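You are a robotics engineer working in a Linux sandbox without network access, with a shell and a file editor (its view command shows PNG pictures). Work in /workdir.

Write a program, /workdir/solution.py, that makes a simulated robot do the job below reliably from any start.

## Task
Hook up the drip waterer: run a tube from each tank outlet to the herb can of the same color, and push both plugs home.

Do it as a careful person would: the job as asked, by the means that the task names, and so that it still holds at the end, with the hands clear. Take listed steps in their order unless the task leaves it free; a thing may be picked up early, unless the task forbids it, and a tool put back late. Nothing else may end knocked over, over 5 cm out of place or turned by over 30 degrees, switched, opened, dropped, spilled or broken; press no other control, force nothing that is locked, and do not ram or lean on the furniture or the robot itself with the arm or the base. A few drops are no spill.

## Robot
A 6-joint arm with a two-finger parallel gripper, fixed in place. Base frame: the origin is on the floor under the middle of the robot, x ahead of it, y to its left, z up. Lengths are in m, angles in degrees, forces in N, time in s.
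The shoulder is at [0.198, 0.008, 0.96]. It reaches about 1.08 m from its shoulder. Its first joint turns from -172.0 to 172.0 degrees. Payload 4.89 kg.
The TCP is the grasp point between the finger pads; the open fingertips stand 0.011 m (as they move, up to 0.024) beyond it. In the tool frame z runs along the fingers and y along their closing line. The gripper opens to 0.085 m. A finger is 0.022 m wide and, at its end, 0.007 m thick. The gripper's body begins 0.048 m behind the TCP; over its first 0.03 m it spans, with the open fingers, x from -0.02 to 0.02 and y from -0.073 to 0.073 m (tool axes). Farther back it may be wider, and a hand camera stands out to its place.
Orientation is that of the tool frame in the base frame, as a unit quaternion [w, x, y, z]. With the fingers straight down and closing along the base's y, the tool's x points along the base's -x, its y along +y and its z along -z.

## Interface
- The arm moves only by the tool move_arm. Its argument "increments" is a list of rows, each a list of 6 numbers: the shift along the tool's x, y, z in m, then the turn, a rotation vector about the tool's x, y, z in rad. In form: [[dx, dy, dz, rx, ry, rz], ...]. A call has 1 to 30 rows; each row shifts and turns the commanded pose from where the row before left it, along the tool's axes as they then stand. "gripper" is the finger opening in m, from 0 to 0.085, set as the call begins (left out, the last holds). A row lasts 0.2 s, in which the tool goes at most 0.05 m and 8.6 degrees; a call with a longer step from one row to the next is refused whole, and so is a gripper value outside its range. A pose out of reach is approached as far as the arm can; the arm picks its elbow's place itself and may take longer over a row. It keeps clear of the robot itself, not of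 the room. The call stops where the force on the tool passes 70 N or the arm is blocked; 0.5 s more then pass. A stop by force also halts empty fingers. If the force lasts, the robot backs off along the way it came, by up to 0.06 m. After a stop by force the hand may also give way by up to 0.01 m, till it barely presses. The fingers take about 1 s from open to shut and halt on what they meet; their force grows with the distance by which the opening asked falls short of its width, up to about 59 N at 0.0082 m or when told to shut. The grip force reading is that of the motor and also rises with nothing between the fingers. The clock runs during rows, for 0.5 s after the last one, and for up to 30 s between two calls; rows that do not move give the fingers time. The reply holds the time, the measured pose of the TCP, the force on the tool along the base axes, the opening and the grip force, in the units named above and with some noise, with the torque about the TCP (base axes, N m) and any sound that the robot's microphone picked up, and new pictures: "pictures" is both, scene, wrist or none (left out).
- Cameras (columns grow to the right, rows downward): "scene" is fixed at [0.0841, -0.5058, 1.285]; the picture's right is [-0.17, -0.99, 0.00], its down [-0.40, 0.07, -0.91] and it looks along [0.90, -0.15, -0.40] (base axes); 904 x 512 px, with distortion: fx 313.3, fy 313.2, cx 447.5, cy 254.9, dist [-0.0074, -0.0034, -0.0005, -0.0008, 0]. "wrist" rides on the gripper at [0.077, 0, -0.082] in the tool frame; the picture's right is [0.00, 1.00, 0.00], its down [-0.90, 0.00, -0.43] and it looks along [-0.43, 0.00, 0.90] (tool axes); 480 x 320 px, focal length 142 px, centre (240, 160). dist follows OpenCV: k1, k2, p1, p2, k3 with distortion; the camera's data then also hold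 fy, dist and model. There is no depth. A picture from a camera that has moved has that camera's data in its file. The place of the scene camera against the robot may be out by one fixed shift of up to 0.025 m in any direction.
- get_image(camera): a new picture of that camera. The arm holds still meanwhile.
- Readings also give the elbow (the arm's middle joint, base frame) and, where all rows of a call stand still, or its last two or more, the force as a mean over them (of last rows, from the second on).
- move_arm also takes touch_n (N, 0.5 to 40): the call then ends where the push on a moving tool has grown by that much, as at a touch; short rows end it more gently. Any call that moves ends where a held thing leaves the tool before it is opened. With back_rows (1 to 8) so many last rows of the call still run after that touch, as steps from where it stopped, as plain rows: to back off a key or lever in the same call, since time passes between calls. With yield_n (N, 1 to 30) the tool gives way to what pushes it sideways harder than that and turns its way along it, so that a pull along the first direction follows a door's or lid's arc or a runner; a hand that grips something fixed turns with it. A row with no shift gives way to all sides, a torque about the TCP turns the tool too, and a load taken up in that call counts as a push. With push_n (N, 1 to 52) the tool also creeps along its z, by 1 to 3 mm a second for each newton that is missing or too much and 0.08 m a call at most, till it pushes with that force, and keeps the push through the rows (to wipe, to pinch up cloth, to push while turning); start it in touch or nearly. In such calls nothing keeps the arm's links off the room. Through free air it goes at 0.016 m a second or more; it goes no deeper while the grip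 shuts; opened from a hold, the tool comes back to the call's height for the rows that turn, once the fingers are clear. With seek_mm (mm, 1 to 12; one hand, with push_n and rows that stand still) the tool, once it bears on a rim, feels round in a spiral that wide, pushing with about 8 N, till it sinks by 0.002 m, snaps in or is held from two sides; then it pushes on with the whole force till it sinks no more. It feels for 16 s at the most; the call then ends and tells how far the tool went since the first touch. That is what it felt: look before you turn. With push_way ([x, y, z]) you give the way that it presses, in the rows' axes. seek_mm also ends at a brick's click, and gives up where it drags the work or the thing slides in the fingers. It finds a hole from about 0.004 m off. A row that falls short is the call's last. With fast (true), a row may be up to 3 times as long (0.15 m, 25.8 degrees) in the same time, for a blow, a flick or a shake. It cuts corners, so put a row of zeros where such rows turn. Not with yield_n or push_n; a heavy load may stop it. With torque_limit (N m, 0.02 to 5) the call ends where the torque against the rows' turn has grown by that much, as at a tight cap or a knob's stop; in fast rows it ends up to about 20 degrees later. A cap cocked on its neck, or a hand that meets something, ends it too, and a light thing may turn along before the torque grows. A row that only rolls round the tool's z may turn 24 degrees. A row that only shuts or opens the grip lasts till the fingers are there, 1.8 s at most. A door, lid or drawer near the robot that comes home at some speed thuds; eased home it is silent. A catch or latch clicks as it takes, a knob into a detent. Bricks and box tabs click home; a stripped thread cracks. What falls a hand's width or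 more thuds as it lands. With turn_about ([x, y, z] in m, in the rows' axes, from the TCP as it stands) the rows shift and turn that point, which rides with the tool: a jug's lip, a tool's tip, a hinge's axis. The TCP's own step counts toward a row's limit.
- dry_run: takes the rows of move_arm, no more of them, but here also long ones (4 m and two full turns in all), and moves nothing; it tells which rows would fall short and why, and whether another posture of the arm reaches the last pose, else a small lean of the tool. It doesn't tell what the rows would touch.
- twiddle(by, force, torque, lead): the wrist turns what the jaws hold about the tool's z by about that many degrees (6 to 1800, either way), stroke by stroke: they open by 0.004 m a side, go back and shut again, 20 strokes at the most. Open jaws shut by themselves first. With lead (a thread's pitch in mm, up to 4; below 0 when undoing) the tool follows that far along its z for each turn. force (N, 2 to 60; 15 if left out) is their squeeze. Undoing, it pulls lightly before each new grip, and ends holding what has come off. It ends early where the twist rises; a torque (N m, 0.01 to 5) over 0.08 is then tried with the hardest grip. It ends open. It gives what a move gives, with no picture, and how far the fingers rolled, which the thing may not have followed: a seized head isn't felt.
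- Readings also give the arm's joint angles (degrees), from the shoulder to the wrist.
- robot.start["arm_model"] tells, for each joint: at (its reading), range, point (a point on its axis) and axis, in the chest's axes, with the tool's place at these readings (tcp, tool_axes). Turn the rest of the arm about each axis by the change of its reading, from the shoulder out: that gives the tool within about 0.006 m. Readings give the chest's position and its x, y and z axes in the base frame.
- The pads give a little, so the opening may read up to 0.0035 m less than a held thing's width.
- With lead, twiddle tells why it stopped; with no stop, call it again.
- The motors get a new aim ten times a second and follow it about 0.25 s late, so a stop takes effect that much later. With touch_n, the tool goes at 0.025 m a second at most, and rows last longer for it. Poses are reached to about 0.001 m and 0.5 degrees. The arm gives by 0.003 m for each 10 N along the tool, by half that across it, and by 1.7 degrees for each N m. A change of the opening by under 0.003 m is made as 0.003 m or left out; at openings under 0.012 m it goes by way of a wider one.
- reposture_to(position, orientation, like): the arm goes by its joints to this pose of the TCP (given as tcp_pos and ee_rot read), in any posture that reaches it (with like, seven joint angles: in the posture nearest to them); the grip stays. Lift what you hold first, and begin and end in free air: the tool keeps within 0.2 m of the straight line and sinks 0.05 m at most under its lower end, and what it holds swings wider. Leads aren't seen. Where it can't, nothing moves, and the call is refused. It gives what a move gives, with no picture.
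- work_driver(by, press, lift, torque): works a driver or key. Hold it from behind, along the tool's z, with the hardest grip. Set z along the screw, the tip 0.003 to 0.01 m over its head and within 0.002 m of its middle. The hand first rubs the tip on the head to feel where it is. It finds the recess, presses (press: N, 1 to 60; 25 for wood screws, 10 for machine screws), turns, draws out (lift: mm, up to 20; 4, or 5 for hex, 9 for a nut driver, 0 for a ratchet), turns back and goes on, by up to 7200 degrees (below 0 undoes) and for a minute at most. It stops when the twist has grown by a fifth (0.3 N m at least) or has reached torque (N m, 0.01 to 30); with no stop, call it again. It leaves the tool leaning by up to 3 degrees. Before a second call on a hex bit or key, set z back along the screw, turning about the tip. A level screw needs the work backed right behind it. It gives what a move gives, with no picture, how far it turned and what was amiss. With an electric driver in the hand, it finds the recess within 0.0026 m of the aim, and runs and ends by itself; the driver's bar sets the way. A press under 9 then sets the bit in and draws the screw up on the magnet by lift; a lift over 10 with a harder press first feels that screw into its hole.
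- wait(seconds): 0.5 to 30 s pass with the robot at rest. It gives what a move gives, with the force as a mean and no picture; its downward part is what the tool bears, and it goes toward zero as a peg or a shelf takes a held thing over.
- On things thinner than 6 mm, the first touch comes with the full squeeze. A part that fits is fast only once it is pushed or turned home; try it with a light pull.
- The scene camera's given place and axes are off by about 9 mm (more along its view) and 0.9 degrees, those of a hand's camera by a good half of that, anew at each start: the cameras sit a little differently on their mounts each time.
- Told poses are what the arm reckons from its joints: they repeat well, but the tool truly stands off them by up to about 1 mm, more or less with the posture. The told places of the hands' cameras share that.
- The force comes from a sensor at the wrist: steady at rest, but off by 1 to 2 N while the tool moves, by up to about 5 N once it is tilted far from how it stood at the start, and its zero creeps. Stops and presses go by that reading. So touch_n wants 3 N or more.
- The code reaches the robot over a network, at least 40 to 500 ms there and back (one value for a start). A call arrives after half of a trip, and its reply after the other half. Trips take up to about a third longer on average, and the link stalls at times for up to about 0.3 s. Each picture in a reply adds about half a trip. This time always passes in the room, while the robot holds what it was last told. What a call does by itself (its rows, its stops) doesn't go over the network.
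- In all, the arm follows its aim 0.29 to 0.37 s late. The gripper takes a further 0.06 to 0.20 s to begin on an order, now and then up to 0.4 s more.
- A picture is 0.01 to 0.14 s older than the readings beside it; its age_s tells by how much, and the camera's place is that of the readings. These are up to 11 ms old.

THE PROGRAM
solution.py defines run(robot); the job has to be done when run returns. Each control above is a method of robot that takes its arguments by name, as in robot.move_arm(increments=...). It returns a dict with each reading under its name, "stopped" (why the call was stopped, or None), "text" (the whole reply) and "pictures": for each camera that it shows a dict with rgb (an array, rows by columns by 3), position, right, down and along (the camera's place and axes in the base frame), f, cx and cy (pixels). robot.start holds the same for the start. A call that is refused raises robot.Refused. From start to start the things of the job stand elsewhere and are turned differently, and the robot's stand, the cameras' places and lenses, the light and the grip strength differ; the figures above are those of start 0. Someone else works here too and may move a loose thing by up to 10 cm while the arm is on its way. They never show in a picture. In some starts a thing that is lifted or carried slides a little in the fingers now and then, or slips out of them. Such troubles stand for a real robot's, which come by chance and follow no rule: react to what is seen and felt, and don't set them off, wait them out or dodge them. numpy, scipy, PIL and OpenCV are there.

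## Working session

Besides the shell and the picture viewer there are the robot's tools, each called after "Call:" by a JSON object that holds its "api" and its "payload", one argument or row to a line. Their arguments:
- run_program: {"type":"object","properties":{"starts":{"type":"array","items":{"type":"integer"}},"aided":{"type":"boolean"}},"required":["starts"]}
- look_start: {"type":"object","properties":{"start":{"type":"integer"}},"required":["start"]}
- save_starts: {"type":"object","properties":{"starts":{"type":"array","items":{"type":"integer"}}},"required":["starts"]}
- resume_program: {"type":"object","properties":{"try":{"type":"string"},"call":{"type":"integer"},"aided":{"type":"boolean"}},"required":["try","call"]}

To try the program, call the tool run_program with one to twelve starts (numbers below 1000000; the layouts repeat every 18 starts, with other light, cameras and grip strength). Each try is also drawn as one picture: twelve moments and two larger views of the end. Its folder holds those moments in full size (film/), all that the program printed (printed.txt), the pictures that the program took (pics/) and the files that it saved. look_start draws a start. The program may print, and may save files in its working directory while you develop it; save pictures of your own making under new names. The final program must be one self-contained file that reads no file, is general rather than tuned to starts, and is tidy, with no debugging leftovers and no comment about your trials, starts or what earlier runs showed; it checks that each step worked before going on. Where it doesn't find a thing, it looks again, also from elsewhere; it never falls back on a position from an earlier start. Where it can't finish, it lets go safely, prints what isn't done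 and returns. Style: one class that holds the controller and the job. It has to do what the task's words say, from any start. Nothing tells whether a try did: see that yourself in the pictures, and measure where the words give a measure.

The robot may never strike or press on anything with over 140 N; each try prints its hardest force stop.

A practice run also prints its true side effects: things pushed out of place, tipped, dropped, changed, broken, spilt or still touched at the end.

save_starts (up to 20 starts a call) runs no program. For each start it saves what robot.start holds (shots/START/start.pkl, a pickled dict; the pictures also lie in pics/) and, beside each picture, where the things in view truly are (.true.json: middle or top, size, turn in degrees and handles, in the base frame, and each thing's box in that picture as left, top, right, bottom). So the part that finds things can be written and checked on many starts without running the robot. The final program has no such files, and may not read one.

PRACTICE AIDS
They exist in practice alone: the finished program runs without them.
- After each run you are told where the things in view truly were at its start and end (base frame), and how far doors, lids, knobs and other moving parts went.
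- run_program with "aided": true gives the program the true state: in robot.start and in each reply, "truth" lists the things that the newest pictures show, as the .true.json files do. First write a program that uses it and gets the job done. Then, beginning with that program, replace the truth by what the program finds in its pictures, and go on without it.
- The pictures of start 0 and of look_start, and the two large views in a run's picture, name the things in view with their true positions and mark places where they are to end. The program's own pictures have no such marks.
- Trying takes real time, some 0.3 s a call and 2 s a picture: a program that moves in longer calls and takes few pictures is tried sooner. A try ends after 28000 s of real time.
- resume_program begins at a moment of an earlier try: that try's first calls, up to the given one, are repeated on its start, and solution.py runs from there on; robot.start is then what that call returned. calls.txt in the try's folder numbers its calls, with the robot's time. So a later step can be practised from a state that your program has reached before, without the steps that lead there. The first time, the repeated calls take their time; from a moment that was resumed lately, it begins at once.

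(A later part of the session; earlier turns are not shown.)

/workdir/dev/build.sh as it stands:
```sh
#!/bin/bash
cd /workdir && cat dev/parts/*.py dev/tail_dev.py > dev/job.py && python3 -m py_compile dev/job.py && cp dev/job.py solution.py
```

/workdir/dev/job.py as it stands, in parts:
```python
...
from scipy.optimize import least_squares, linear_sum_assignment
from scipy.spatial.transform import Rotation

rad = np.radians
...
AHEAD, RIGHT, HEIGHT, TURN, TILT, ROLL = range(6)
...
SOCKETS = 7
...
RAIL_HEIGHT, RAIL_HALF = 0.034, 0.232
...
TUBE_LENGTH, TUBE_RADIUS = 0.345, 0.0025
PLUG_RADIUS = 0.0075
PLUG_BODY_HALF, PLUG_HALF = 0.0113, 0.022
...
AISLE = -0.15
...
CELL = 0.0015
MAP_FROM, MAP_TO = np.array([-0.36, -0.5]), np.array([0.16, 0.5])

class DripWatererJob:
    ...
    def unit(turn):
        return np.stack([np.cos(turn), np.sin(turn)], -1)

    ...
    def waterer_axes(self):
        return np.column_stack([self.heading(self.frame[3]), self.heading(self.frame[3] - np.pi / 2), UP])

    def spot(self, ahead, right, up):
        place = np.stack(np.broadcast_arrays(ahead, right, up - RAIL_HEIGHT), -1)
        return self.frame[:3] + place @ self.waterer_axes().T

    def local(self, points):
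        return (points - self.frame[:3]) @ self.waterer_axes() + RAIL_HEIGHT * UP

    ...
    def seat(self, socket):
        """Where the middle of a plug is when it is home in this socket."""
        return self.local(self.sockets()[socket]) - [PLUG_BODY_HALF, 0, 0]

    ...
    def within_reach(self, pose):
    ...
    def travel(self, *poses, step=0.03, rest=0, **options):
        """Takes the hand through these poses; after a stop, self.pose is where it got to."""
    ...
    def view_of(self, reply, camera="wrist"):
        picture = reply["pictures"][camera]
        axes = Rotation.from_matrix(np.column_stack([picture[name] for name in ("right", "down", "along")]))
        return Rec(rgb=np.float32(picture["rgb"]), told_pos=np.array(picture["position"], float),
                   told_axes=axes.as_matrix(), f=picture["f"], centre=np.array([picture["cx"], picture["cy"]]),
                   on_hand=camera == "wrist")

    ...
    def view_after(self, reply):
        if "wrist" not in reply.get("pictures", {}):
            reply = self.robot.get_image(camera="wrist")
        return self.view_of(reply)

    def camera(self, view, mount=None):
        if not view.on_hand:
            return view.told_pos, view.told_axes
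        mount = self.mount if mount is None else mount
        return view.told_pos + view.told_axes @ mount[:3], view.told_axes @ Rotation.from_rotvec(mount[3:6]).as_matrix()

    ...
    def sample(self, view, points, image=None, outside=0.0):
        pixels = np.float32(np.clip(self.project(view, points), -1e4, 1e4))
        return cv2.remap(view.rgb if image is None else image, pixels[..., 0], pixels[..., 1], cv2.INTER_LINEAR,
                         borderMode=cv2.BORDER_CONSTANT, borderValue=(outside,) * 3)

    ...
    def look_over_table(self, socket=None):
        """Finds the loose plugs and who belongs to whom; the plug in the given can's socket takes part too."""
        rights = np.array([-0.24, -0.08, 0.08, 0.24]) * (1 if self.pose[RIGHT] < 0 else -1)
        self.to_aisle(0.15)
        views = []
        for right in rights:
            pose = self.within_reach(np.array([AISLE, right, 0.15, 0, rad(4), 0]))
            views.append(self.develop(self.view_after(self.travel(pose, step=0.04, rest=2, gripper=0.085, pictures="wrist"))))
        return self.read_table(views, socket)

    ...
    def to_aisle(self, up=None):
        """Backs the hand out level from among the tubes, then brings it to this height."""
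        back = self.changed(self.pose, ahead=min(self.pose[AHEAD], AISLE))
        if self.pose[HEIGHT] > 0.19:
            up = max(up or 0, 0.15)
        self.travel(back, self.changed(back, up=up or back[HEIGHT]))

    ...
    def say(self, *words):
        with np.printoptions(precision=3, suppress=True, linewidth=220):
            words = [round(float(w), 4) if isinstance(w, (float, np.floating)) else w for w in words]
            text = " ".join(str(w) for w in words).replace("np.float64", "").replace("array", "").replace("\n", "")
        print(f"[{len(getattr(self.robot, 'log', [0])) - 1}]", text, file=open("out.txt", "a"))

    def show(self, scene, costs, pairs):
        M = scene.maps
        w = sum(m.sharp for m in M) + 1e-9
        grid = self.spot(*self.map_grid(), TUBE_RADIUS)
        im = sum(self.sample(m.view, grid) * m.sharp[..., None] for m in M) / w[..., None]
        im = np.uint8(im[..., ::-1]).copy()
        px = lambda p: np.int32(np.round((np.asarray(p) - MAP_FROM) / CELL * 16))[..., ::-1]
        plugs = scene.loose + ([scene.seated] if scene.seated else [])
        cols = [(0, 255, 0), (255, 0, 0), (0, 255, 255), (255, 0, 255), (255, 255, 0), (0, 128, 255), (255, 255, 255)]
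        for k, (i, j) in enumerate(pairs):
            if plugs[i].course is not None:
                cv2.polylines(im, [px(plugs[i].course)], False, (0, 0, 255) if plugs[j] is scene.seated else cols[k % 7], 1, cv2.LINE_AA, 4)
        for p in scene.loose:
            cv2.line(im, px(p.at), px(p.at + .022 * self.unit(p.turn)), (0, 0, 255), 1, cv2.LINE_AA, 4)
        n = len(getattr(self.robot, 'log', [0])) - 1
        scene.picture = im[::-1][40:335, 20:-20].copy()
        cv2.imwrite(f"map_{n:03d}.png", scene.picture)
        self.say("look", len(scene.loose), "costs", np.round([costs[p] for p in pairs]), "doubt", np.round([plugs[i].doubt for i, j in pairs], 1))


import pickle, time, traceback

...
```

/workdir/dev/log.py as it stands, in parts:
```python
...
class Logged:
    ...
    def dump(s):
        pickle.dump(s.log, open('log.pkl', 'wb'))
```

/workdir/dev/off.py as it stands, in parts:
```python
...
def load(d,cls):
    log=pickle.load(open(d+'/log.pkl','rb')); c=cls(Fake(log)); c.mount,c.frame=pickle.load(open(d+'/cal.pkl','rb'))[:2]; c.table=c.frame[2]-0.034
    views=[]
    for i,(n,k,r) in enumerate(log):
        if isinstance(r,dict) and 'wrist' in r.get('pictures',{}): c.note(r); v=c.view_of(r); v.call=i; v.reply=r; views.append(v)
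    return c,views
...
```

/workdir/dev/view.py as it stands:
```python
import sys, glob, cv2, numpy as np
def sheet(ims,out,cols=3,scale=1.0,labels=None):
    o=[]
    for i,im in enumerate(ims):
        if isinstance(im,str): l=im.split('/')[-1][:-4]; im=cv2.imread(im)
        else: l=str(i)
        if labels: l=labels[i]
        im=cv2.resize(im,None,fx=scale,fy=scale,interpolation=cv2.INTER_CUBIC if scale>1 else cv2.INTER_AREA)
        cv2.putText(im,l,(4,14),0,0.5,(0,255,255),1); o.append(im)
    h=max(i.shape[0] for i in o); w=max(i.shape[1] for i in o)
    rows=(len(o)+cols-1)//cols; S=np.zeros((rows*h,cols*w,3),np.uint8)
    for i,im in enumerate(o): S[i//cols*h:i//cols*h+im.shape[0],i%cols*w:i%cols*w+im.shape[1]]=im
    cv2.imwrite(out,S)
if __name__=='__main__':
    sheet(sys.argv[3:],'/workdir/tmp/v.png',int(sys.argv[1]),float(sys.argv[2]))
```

```bash
cd /workdir; cp -r dev/parts keep/parts_v1; cat > dev/parts/40_table.py <<'EOF'
    # Reading the table top

    def develop(self, view):
        """Adds to a view how teal each pixel is, how much it looks like a thin dark line, and where that can be told."""
        ahead, right = np.meshgrid(np.arange(-0.26, -0.02, 0.01), np.arange(-0.36, 0.37, 0.01))
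        seen = self.sample(view, self.spot(ahead, right, 0)).reshape(-1, 3)
        seen = seen[seen.min(1) > max(0.6 * np.percentile(seen.min(1), 98), 20)]
        white = np.median(seen, 0) if len(seen) > 20 else np.percentile(view.rgb, 85, axis=(0, 1))
        rgb = view.rgb / np.float32(white)
        red, green, blue = np.moveaxis(cv2.GaussianBlur(rgb, (0, 0), 0.5), -1, 0)
        chroma = np.minimum(green, blue) - red - 1.2 * np.abs(green - blue)
        view.teal = np.float32(np.clip(chroma / (0.26 * np.maximum(green, 0.55)) - 0.15, 0, 1))
        shade = rgb.max(-1)
        hand = np.uint8(shade < 0.42)
        hand[:len(hand) // 2 + 10] = 0
        _, labels = cv2.connectedComponents(cv2.morphologyEx(hand, cv2.MORPH_OPEN, np.ones((7, 7), np.uint8)))
        hidden = np.isin(labels, labels[-1][labels[-1] > 0])
        view.open = cv2.erode(np.float32(~hidden), np.ones((5, 5), np.uint8))
        width = 2 * int(0.009 * view.f / (self.camera(view)[0][2] - self.table)) + 1
        ground = cv2.morphologyEx(cv2.GaussianBlur(shade, (0, 0), 0.7), cv2.MORPH_CLOSE, np.ones((width, width), np.uint8))
        view.dark = np.float32(np.clip((ground - shade) / np.maximum(0.75 * ground - 0.15, 0.15), 0, 1))
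        view.lit = view.open * np.float32(ground > 0.42)
        return view

    @staticmethod
    def map_grid():
        return np.meshgrid(*(np.arange(low, high, CELL) for low, high in zip(MAP_FROM, MAP_TO)), indexing="ij")

    @staticmethod
    def read(layer, places):
        """A map's values at places (ahead, right), or those of a stack of maps at (ahead, right, up)."""
        places = np.asarray(places)
        index = (places.reshape(-1, layer.ndim) - np.r_[MAP_FROM, LEVELS[0]][:layer.ndim]) / [CELL, CELL, LEVEL_STEP][:layer.ndim]
        return ndimage.map_coordinates(layer, index.T, order=1, mode="nearest").reshape(places.shape[:-1])

    def lay_flat(self, view, image, up):
        """A view's image as a map of the level that lies this far over the table."""
        pos, axes = self.camera(view)
        lens = np.array([[view.f, 0, view.centre[0]], [0, view.f, view.centre[1]], [0, 0, 1]])
        plane = np.column_stack([*(CELL * self.waterer_axes().T[1::-1]), self.spot(*MAP_FROM, up) - pos])
        size = tuple(np.int32(np.ceil((MAP_TO - MAP_FROM) / CELL))[::-1])
        return cv2.warpPerspective(image, lens @ axes.T @ plane, size, flags=cv2.INTER_LINEAR | cv2.WARP_INVERSE_MAP)

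    def weigh(self, views):
        """Adds to each view how sharply it shows each cell of the map."""
        grid = self.spot(*self.map_grid(), 0.0)
        for view in views:
            pos, _ = self.camera(view)
            view.sharp = np.float32((0.25 * (pos[2] - self.table) / np.sum((grid - pos) ** 2, -1)) ** 3)

    def blend(self, views, image, mask, up, unseen=0.0):
        """What the views agree on for one level: their images laid flat, each counting as much as it is sharp."""
        total, weight = 1e-4 * unseen, 1e-4
        for view in views:
            share = view.sharp * (self.lay_flat(view, mask(view), up) > 0.99)
            total, weight = total + share * self.lay_flat(view, image(view), up), weight + share
        return total / weight

    def find_plugs(self, views):
        """The plugs that lie about: a teal body with a dark tip before it and a black tube behind it."""
        ahead, right = self.map_grid()
        on_table = ((ahead < -0.006) | (np.abs(right) > RAIL_HALF + 0.005)) & (np.abs(right) < 0.46)
        turns = rad(np.arange(0, 360, 6))
        along, across = self.unit(turns), self.unit(turns + np.pi / 2)
        centres, fits = [], []
        for up in PLUG_RADIUS + np.array([0, 0.005, 0.011, 0.018])[:1 if len(views) == 1 else 4]:
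            teal = self.blend(views, lambda view: view.teal, lambda view: view.open, up)
            dark = self.blend(views, lambda view: view.dark, lambda view: view.open, up)
            core = (cv2.blur(teal, (5, 5)) > 0.6) & on_table
            places = np.stack([ahead[core], right[core]], -1)

            def mean(layer, lengthwise, sideways):
                return np.mean([self.read(layer, places[:, None] + u * along + v * across)
                                for u in lengthwise for v in sideways], 0)

            centres.append(np.c_[places, np.full(len(places), up)])
            fits.append(mean(teal, (-0.009, -0.003, 0.003, 0.009), (-0.005, 0, 0.005))
                        + 0.35 * mean(dark, (-0.016, -0.019), (-0.002, 0.002)) + 0.25 * mean(dark, (-0.024, -0.029, -0.034), (0,))
                        + 0.15 * mean(dark, (0.018,), (0,)) - 0.1 * mean(dark, (0.028, 0.033), (0,))
                        - 0.15 * mean(teal, (-0.006, 0.006), (-0.012, 0.012)) - 0.3 * mean(teal, (-0.017, 0.019), (-0.004, 0.004))
                        - 10 * (up - PLUG_RADIUS))
        centres, fit = np.concatenate(centres), np.concatenate(fits)
        centres, ups = centres[:, :2], centres[:, 2]
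        plugs = []
        while fit.size and fit.max() > 0.85:
            i, k = np.unravel_index(np.argmax(fit), fit.shape)
            near = (np.linalg.norm(centres - centres[i], axis=1) < 0.006) & (ups == ups[i])
            share = np.where(near[:, None] & (along @ along[k] > 0.95), np.maximum(fit - fit[i, k] + 0.08, 0), 0)
            way = share.sum(0) @ along
            plugs.append(Rec(at=share.sum(1) @ centres / share.sum(), turn=np.arctan2(way[1], way[0]), up=ups[i], fit=fit[i, k]))
            slant = (ups - ups[i])[:, None] * [(centres[i, 0] - AISLE + 0.08) / 0.25, 0]
            for reach in (-0.005, 0, 0.005):
                offset = (centres + slant)[:, None] + reach * along - centres[i]
                fit[np.hypot(np.maximum(np.abs(offset @ along[k]) - 0.006, 0), offset @ across[k]) < 0.0115] = 0
        return plugs

    def follow(self, chart, plug):
        """Follows the tube from a plug to a little past its middle, in all likely ways at once.

        Gives, for each step, the states (ahead, right, up, heading, length, cost) and the state before each.
        """
        bends, climbs = (x.ravel() for x in np.meshgrid(rad(np.array([0, -5, 5, -11, 11, -18, 18, -27, 27])), [0, -0.002, 0.002]))
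        tail = plug.at - PLUG_HALF * self.unit(plug.turn)
        state = np.array([[*(tail + side * self.unit(plug.turn + np.pi / 2)), plug.up + lift, plug.turn + np.pi, 0,
                           (side / 0.003) ** 2 + (lift / 0.005) ** 2]
                          for side in (-0.002, 0, 0.002) for lift in (-0.004, -0.002, 0, 0.002, 0.004, 0.008)])
        history = [(state, np.zeros(len(state), int))]
        for n in range(1, int((TUBE_LENGTH / 2 + 0.04) / STRIDE)):
            parent = np.repeat(np.arange(len(state)), len(bends))
            bend, climb = np.tile(bends, len(state)), np.tile(climbs, len(state))
            state = state[parent]
            state[:, 3] += bend
            state[:, :2] += STRIDE * self.unit(state[:, 3])
            state[:, 2] += climb
            state[:, 4] += np.hypot(STRIDE, climb)
            supple = rad(14 + 16 * np.exp(-((state[:, 4] - TUBE_LENGTH / 2) / 0.035) ** 2))
            state[:, 5] += (self.read(chart, state[:, :3]) * min(n / 4, 1) + (bend / supple) ** 2 + 100 * np.abs(climb)
                            + 10 * (state[:, 2] < 0.001))
            order = np.argsort(state[:, 5])[:6000]
            cells = np.round(state[order, :3] / [CELL, CELL, 0.004]) @ [1e9, 1e6, 1e3] + np.round(state[order, 3] / rad(8)) % 360
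            keep = order[np.sort(np.unique(cells, return_index=True)[1])[:700]]
            state = state[keep]
            history.append((state, parent[keep]))
        return history

    def trace_tubes(self, chart, plugs):
        """The best course of a tube between any two plugs that may share one, and how unlikely it is."""
        histories = [self.follow(chart, plug) for plug in plugs]
        half = round(TUBE_LENGTH / 2 / STRIDE)

        def meeting_point(state, side):
            return np.c_[state[:, :3] / 0.004, side * self.unit(state[:, 3]) / rad(25),
                         side * (state[:, 4] - TUBE_LENGTH / 2) / 0.012, np.sqrt(state[:, 5]) * (side > 0)]

        def course(history, n, i):
            places = []
            for state, parents in history[n::-1]:
                places.append(state[i, :3])
                i = parents[i]
            return np.array(places)

        routes = {}
        for i, history in enumerate(histories):
            names = [(n, k) for n in range(half - 10, len(history)) for k in range(len(history[n][0]))]
            tree = cKDTree(meeting_point(np.concatenate([state for state, _ in history[half - 10:]]), 1))
            for j, other in enumerate(histories):
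                state = other[half - 1][0]
                apart, found = tree.query(meeting_point(state, -1), distance_upper_bound=np.sqrt(2 * ALONE))
                k = np.argmin(apart ** 2 + state[:, 5])
                cost = apart[k] ** 2 + state[k, 5]
                if i != j and cost < routes.get((i, j), (2 * ALONE,))[0]:
                    way = np.concatenate([course(history, *names[found[k]])[::-1], course(other, half - 1, k)[1:]])
                    routes[i, j], routes[j, i] = (cost, way), (cost, way[::-1])
        return {pair: route for pair, route in routes.items() if pair[0] < pair[1]}

    @staticmethod
    def pair_up(count, routes):
        """The likely ways to pair the plugs, best first, as (cost, pairs). No two tubes can share a stretch."""
        def shared(one, other):
            return max(np.sum(cdist(one * [1, 1, 0.6], other * [1, 1, 0.6]).min(1) < 0.0025) - 4, 0) * 0.8

        clash = {(p, q): shared(routes[p][1], routes[q][1]) for p in routes for q in routes if p[0] < q[0]}
        ways = [(0.0, [], tuple(range(count)))]
        least = [min([ALONE] + [cost / 2 for pair, (cost, _) in routes.items() if i in pair]) for i in range(count)]
        for first in range(count):
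            grown = [way for way in ways if first not in way[2]]
            for cost, pairs, left in ways:
                if first in left:
                    grown.append((cost + ALONE, pairs, left[1:]))
                    grown += [(cost + routes[first, other][0] + sum(clash[pair, (first, other)] for pair in pairs),
                               pairs + [(first, other)], tuple(k for k in left[1:] if k != other))
                              for other in left if (first, other) in routes]
            ways = sorted(grown, key=lambda way: way[0] + sum(least[k] for k in way[2]))[:400]
        return [way[:2] for way in ways]

    def measure_heights(self, views, course):
        """Sets a course's heights to those at which the views agree best on the dark line."""
        way = np.gradient(ndimage.gaussian_filter1d(course[:, :2], 1.5, axis=0, mode="nearest"), axis=0)
        normal = np.c_[self.unit(np.arctan2(way[:, 1], way[:, 0]) + np.pi / 2), np.zeros(len(way))]
        lifts, sides = np.arange(-0.006, 0.0061, 0.0005), np.arange(-0.007, 0.0071, 0.001)
        sight = course - self.local(np.mean([self.camera(view)[0] for view in views], 0))
        sight[:, 1] = 0
        points = (course[:, None, None] + lifts[:, None, None] * (sight / sight[:, 2:])[:, None, None]
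                  + sides[:, None] * normal[:, None, None])
        world = self.spot(*np.moveaxis(points.reshape(len(course), -1, 3), -1, 0))
        darks = np.array([self.sample(view, world, view.dark) for view in views])
        weights = np.array([self.read(view.sharp, course[:, :2])[:, None] * self.sample(view, world, view.lit).min(1)[:, None]
                            for view in views]) + 1e-9
        mean = (weights * darks).sum(0) / weights.sum(0)
        misfit = (weights * (darks - mean) ** 2).sum(0).reshape(points.shape[:-1]).sum(-1)
        misfit = ndimage.gaussian_filter1d(misfit, 2.0, axis=0, mode="nearest") + 2e-3 * (lifts / 0.003) ** 2
        return course + lifts[np.argmin(misfit, 1)][:, None] * sight / sight[:, 2:]

    def look_over_table(self, socket=None):
        """Finds the loose plugs and who belongs to whom; the plug in the given can's socket takes part too."""
        rights = np.array([-0.24, -0.08, 0.08, 0.24]) * (1 if self.pose[RIGHT] < 0 else -1)
        self.to_aisle(0.15)
        views = []
        for right in rights:
            pose = self.within_reach(np.array([AISLE, right, 0.15, 0, rad(4), 0]))
            views.append(self.develop(self.view_after(self.travel(pose, step=0.04, rest=2, gripper=0.085, pictures="wrist"))))
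        return self.read_table(views, socket)

    def read_table(self, views, socket):
        self.weigh(views)
        loose = self.find_plugs(views)
        chart = np.stack([self.blend(views, lambda view: np.minimum(2.5 * (1 - view.dark) ** 2, 2.5 - 2 * view.teal),
                                     lambda view: view.lit, up, unseen=0.7) for up in LEVELS], -1)
        plugs = list(loose)
        if socket is not None:
            plugs.append(Rec(at=self.seat(socket)[:2], turn=0.0, up=RAIL_HEIGHT, fit=2))
        routes = self.trace_tubes(chart, plugs)
        ways = self.pair_up(len(plugs), routes)
        for plug in plugs:
            plug.partner, plug.course, plug.doubt = None, None, 0.0
        total, pairs = ways[0]
        for i, j in pairs:
            doubt = max([np.exp((total - cost) / 6) for cost, other in ways if (i, j) not in other] + [0])
            course = self.measure_heights(views, routes[i, j][1])
            for one, other, way in ((i, j, course), (j, i, course[::-1])):
                plugs[one].partner, plugs[one].course, plugs[one].doubt = plugs[other], way, doubt
                plugs[one].cost = routes[i, j][0]
        tubes = self.blend(views, lambda view: view.dark, lambda view: view.lit, TUBE_RADIUS + 0.001)
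        scene = Rec(loose=loose, seated=plugs[-1] if socket is not None else None, tubes=tubes, views=views)
        self.show(scene)
        return scene

EOF
python3 - <<'EOF'
import re
p='/workdir/dev/parts/00_head.py'; s=open(p).read()
s=s.replace("from scipy.spatial.transform import Rotation","from scipy.spatial import cKDTree\nfrom scipy.spatial.distance import cdist\nfrom scipy.spatial.transform import Rotation")
s=s.replace("""MAP_FROM, MAP_TO = np.array([-0.36, -0.5]), np.array([0.16, 0.5])""","""MAP_FROM, MAP_TO = np.array([-0.39, -0.51]), np.array([0.16, 0.51])
LEVEL_STEP = 0.003
LEVELS = TUBE_RADIUS + LEVEL_STEP * np.arange(22)

# Tracing tubes: the length of a step, and the cost of leaving a plug without a partner.
STRIDE = 0.004
ALONE = 35""")
open(p,'w').write(s)
p='/workdir/dev/tail_dev.py'; s=open(p).read()
a=s.index("    def show("); b=s.index("import pickle")
s=s[:a]+'''    def show(self, scene):
        V = scene.views
        w = sum(v.sharp * (self.lay_flat(v, v.open, 0.003) + 1e-3) for v in V) + 1e-9
        im = sum(self.lay_flat(v, v.rgb, 0.003) * (v.sharp * (self.lay_flat(v, v.open, 0.003) + 1e-3))[..., None] for v in V) / w[..., None]
        im = np.uint8(im[..., ::-1]).copy()
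        px = lambda p: np.int32(np.round((np.asarray(p)[..., :2] - MAP_FROM) / CELL * 16))[..., ::-1]
        plugs = ([scene.seated] if scene.seated else []) + scene.loose
        cols = [(0, 255, 0), (255, 0, 0), (0, 255, 255), (255, 0, 255), (255, 255, 0), (0, 128, 255), (255, 255, 255)]
        done = []
        for p in plugs:
            if p.partner is not None and not any(q is p.partner for q in done):
                cv2.polylines(im, [px(p.course)], False, (0, 0, 255) if p is scene.seated else cols[len(done) % 7], 1, cv2.LINE_AA, 4)
                done.append(p)
        for p in scene.loose:
            cv2.line(im, px(p.at), px(p.at + .022 * self.unit(p.turn)), (0, 0, 255) if p.up < 0.008 else (255, 0, 255), 1 if p.partner else 3, cv2.LINE_AA, 4)
        n = len(getattr(self.robot, 'log', [0])) - 1
        scene.picture = im[::-1][40:355, 25:-25].copy()
        if hasattr(self.robot, 'log'):
            cv2.imwrite(f"map_{n:03d}.png", scene.picture)
            self.say("look", len(scene.loose), "costs", np.round([p.cost for p in done]), "doubt", np.round([p.doubt for p in done], 1))


'''+s[b:]
open(p,'w').write(s)
EOF
cat > dev/evlook.py <<'EOF'
import sys,glob,pickle,time,os; sys.path.insert(0,'/workdir/dev')
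os.environ['OMP_NUM_THREADS']='1'
from job import *
cv2.setNumThreads(1)
class Fake:
    def __init__(s,start): s.start=start; s.Refused=Exception
def setup(f):
    k=pickle.load(open(f,'rb')); c=DripWatererJob(Fake(k['start'])); c.mount,c.frame=k['cal'][:2]; c.table=c.frame[2]-RAIL_HEIGHT
    c.filled=k['filled']; c.outlet_of={0:9,1:7,2:11,3:8,4:13,5:10,6:12}
    return c,k,[c.develop(c.view_of(r)) for r in k['replies']]
def truth(c,k):
    P=[];pairs=set()
    for r in k['replies']:
        T=r['truth']; ids=[]
        for t in T:
            if t['name']!='tube plug': ids.append(None if t['name']=='drip tube' else -1); continue
            p=c.local(np.array(t['centre'])); d=[np.linalg.norm(p-q[:3]) for q in P]
            if d and min(d)<0.005: ids.append(int(np.argmin(d)))
            else: P.append(np.r_[p,t.get('tilt',90)]); ids.append(len(P)-1)
        for a,b,e in zip(ids,ids[1:],ids[2:]):
            if a is None and b is not None and e is not None and b>=0 and e>=0: pairs.add((b,e))
    return np.array(P),pairs
def one(f):
    c,k,V=setup(f); t0=time.time(); sc=c.read_table(V,k['socket']); dt=time.time()-t0
    P,pairs=truth(c,k); plugs=sc.loose+([sc.seated] if sc.seated else [])
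    cv2.imwrite(f[:-4]+'.png',sc.picture)
    m={}; err=[]
    for i,p in enumerate(P):
        d=[np.linalg.norm(p[:2]-q.at) for q in plugs]
        if d and min(d)<0.011 and p[2]<0.06:
            m[i]=plugs[int(np.argmin(d))]
            if m[i] is not sc.seated: err.append(np.r_[m[i].at-p[:2],m[i].up,p[2:]])
    free=[i for i,p in enumerate(P) if not (abs(p[0]+.011)<0.006 and abs(p[2]-.034)<.004) and not (abs(p[0]-.089)<0.006 and abs(p[2]-.158)<.004)]
    missed=[P[i].round(3).tolist() for i in free if i not in m]
    wrong=[];none=[];good=0
    for a,b in pairs:
        if a in m and b in m:
            if m[a].partner is m[b]: good+=1
            elif m[a].partner is None and m[b].partner is None: none.append(P[a][:2].round(2).tolist())
            else: wrong.append((P[a][:2].round(2).tolist(),round(max(m[a].doubt,m[b].doubt),2)))
    extra=len(sc.loose)-(14-len(k['filled']))
    return dict(f=os.path.basename(f)[:-4],dt=dt,good=good,missed=missed,wrong=wrong,none=none,extra=extra,err=err,costs=[(p.cost,p.doubt) for p in plugs if p.partner])
if __name__=='__main__':
    import multiprocessing as mp
    F=sorted(sum((glob.glob(f'/workdir/tmp/looks/*{a}*.pkl') for a in sys.argv[1:] or ['']),[]))
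    R=mp.Pool(2).map(one,F,1); pickle.dump(R,open('/workdir/tmp/evlook.pkl','wb'))
    for r in R:
        if r['missed'] or r['wrong'] or r['none'] or r['extra']: print(r['f'],*[f'{k}={r[k]}' for k in ('missed','wrong','none','extra') if r[k]])
    print('n',len(R),'dt',np.mean([r['dt'] for r in R]),'good',sum(r['good'] for r in R),'wrong',sum(len(r['wrong']) for r in R),'none',sum(len(r['none']) for r in R))
    C=np.array(sum((r['costs'] for r in R),[])); print('cost',np.percentile(C[:,0],[5,50,90,99]).round(1),'doubt',np.percentile(C[:,1],[50,90,95,99]).round(2))
    E=np.array(sum((r['err'] for r in R),[])); lev=(np.abs(E[:,4]-90)<4)&(E[:,3]<.009)
    print('level err',(np.percentile(E[lev,:3],[0.5,5,50,95,99.5],axis=0)*1e3).round(1).T.tolist(),'other',(~lev).sum(),(np.percentile(E[~lev,:4],[0.5,5,50,95,99.5],axis=0)*1e3).round(1).T.tolist() if (~lev).any() else '')
EOF
dev/build.sh; time python3 dev/evlook.py _017
```

```text
010_start11_017 none=[[-0.03, -0.0]] extra=1
011_start0_017 none=[[-0.03, 0.07]]
011_start17_017 none=[[-0.04, -0.08]] extra=1
011_start2_017 wrong=[([0.03, -0.36], np.float64(0.51))] extra=2
011_start4_017 none=[[-0.05, -0.21]] extra=1
n 18 dt 4.246327002843221 good 85 wrong 1 none 4
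cost [ 9.8 12.  17.4 30.9] doubt [0.   0.29 0.51 0.98]
level err [[-2.6, -2.2, -0.1, 3.0, 4.2], [-2.5, -1.7, -0.2, 1.7, 2.1], [7.5, 7.5, 7.5, 7.5, 7.5]] other 4 [[-1.6, -1.5, 0.1, 1.8, 1.9], [-2.0, -1.9, -1.2, -0.4, -0.2], [7.5, 7.5, 7.5, 7.5, 7.5], [8.7, 8.7, 9.3, 9.7, 9.7]]
real	0m39.375s
user	1m16.147s
sys	0m0.456s
```

```bash
cd /workdir/tmp/looks; python3 ../../dev/view.py 3 1.0 010_start11_017.png 011_start0_017.png 011_start17_017.png 011_start2_017.png 011_start4_017.png 011_start12_017.png 011_start1_017.png 011_start14_017.png 011_start15_017.png
```

```text
(no output)
```

View /workdir/tmp/v.png

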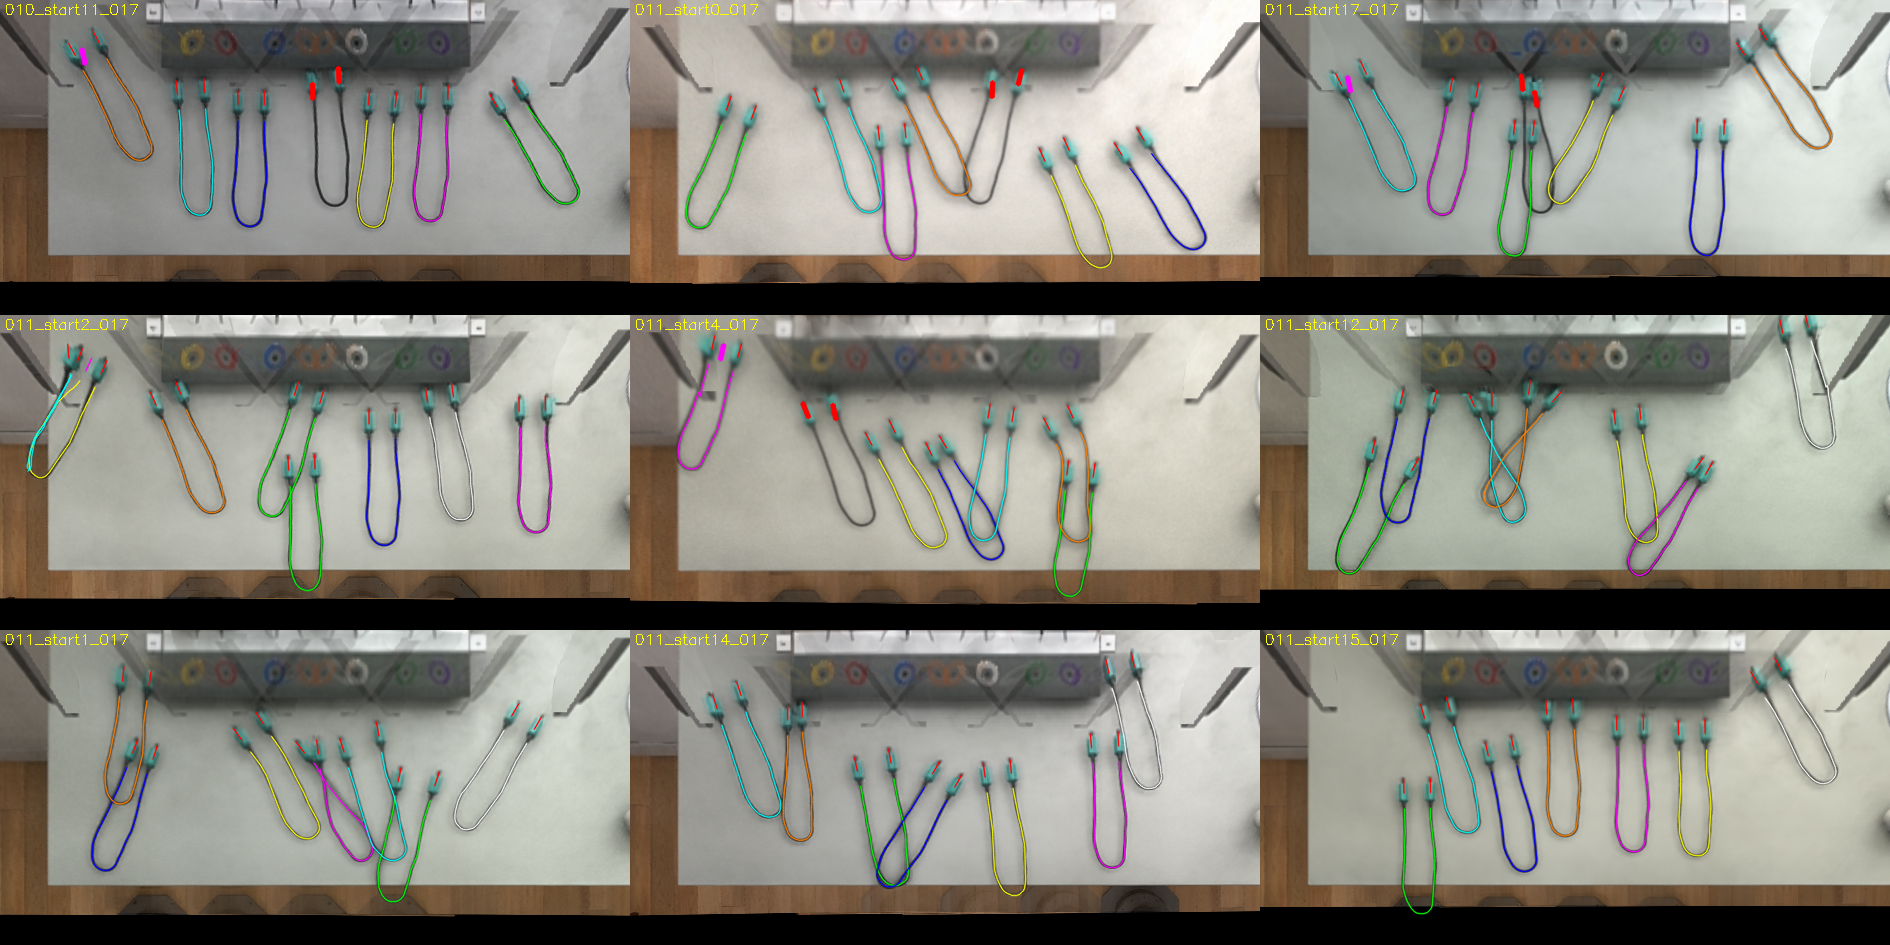

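```bash
cd /workdir; python3 - <<'EOF'
p='/workdir/dev/parts/40_table.py'; s=open(p).read()
s=s.replace("""        view.dark = np.float32(np.clip((ground - shade) / np.maximum(0.75 * ground - 0.15, 0.15), 0, 1))
        view.lit = view.open * np.float32(ground > 0.42)
""","""        view.lit = view.open * np.float32(ground > 0.42)
        view.dark = np.float32(np.clip((ground - shade) / np.maximum(0.75 * ground - 0.15, 0.25), 0, 1)) * view.lit
""")
s=s.replace("""0.25 * mean(dark, (-0.024, -0.029, -0.034), (0,))""","""0.3 * mean(dark, (-0.024, -0.029, -0.034, -0.039), (0,))""")
s=s.replace("""        while fit.size and fit.max() > 0.85:""","""        while fit.size and fit.max() > 0.85 and len(plugs) < 2 * SOCKETS - len(self.filled):""")
s=s.replace("""            slant = (ups - ups[i])[:, None] * [(centres[i, 0] - AISLE + 0.08) / 0.25, 0]
""","""            eye = np.average([self.local(self.camera(view)[0]) for view in views], 0,
                             [self.read(view.sharp, centres[i]) for view in views])
            slant = (ups - ups[i])[:, None] * (centres[i] - eye[:2]) / eye[2]
""")
open(p,'w').write(s)
EOF
dev/build.sh; time python3 dev/evlook.py | cut -c1-200
```

```text
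010_start3_052 wrong=[([-0.05, -0.04], np.float64(0.99)), ([-0.07, 0.07], np.float64(0.99))]
010_start3_069 wrong=[([-0.05, -0.04], np.float64(0.9)), ([-0.07, 0.07], np.float64(0.9))]
010_start3_086 wrong=[([-0.05, -0.04], np.float64(0.94)), ([-0.07, 0.07], np.float64(0.94))]
010_start3_103 wrong=[([-0.05, -0.04], np.float64(0.99)), ([-0.07, 0.07], np.float64(0.99))]
011_start0_034 wrong=[([-0.03, -0.07], np.float64(0.59)), ([-0.03, 0.06], np.float64(0.59))]
011_start0_051 none=[[-0.03, 0.07]]
011_start12_085 wrong=[([-0.04, -0.14], np.float64(0.99))]
011_start12_103 wrong=[([-0.02, -0.07], np.float64(0.96))]
011_start12_127 wrong=[([-0.04, -0.14], np.float64(0.88))]
011_start12_137 wrong=[([-0.04, -0.14], np.float64(0.98))]
011_start14_033 none=[[-0.03, 0.05]]
011_start16_034 wrong=[([-0.05, -0.13], np.float64(0.56)), ([-0.02, 0.06], np.float64(0.56))]
011_start1_153 none=[[-0.12, -0.11]]
011_start1_170 none=[[-0.12, -0.11]]
011_start1_180 none=[[-0.12, -0.11]]
011_start1_197 none=[[-0.12, -0.11]]
011_start1_209 none=[[-0.12, -0.11]]
011_start1_219 none=[[-0.12, -0.11]]
011_start5_017 wrong=[([-0.08, -0.19], np.float64(0.88)), ([-0.09, -0.11], np.float64(0.88))]
011_start5_034 wrong=[([-0.08, -0.19], np.float64(1.0)), ([-0.09, -0.11], np.float64(1.0))]
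011_start5_052 wrong=[([-0.08, -0.19], np.float64(0.75)), ([-0.09, -0.11], np.float64(0.75))]
011_start5_069 wrong=[([-0.08, -0.19], np.float64(0.77)), ([-0.09, -0.11], np.float64(0.77))]
011_start5_086 wrong=[([-0.08, -0.19], np.float64(0.86)), ([-0.09, -0.11], np.float64(0.86))]
011_start5_105 wrong=[([-0.08, -0.19], np.float64(0.84)), ([-0.09, -0.11], np.float64(0.84))]
n 245 dt 2.6069523684832516 good 633 wrong 28 none 8
cost [ 9.9 12.4 21.1 48.4] doubt [0.   0.23 0.6  0.98]
level err [[-2.9, -2.4, -0.4, 2.7, 4.1], [-3.8, -1.9, -0.1, 1.9, 3.1], [7.5, 7.5, 7.5, 7.5, 7.5]] other 112 [[-5.0, -2.3, -0.4, 3.7, 5.4], [-4.2, -2.5, -1.0, 3.9, 4.3], [7.5, 7.5, 7.5, 12.5, 18.5], [8
real	5m27.143s
user	10m35.431s
sys	0m2.861s
```

```bash
cd /workdir/tmp/looks; python3 ../../dev/view.py 3 1.0 010_start3_052.png 011_start0_034.png 011_start0_051.png 011_start12_085.png 011_start12_103.png 011_start14_033.png 011_start16_034.png 011_start1_153.png 011_start5_034.png
```

```text
(no output)
```

View /workdir/tmp/v.png

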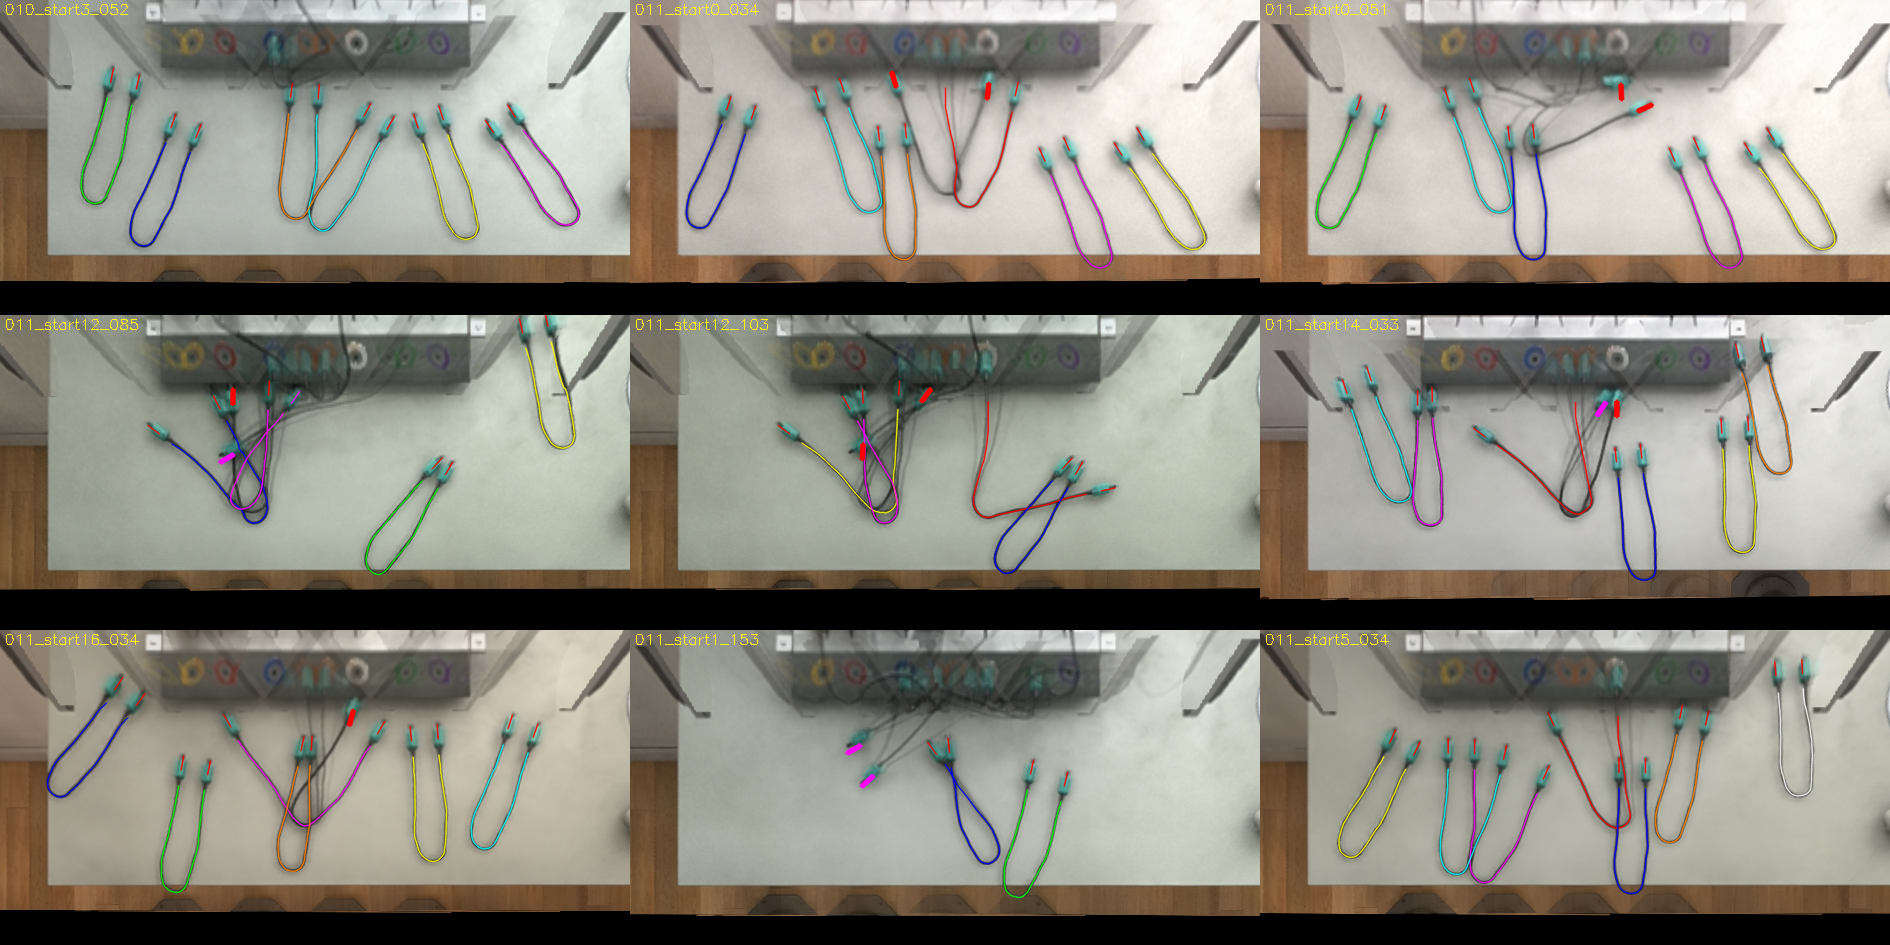

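```bash
cd /workdir; cat > tmp/dbg.py <<'EOF'
import sys; sys.path.insert(0,'/workdir/dev')
from evlook import *
from view import sheet
ims=[]
for f,at in (('011_start0_034',(-0.03,0.07)),('011_start16_034',(-0.02,0.06)),('011_start14_033',(-0.03,0.05))):
    c,k,V=setup(f'/workdir/tmp/looks/{f}.pkl'); c.weigh(V)
    i,j=np.int32((np.array(at)-MAP_FROM)/CELL); cut=lambda m: m[i-40:i+25,j-30:j+30][::-1]
    g=lambda m: np.uint8(np.dstack([cut(m)]*3)*255)
    ims+=[np.uint8(cut(c.lay_flat(v,v.rgb,0.0075))[...,::-1]) for v in V[1:3]]+[g(c.lay_flat(v,v.lit*0.5+v.open*0.5,0.0075)) for v in V[1:3]]
    ims+=[g(c.blend(V,lambda v:v.teal,lambda v:v.open,0.0075)),g(c.blend(V,lambda v:v.dark,lambda v:v.open,0.0075))]
sheet(ims,'/workdir/tmp/v.png',6,4)
EOF
python3 tmp/dbg.py
```

```text
(no output)
```

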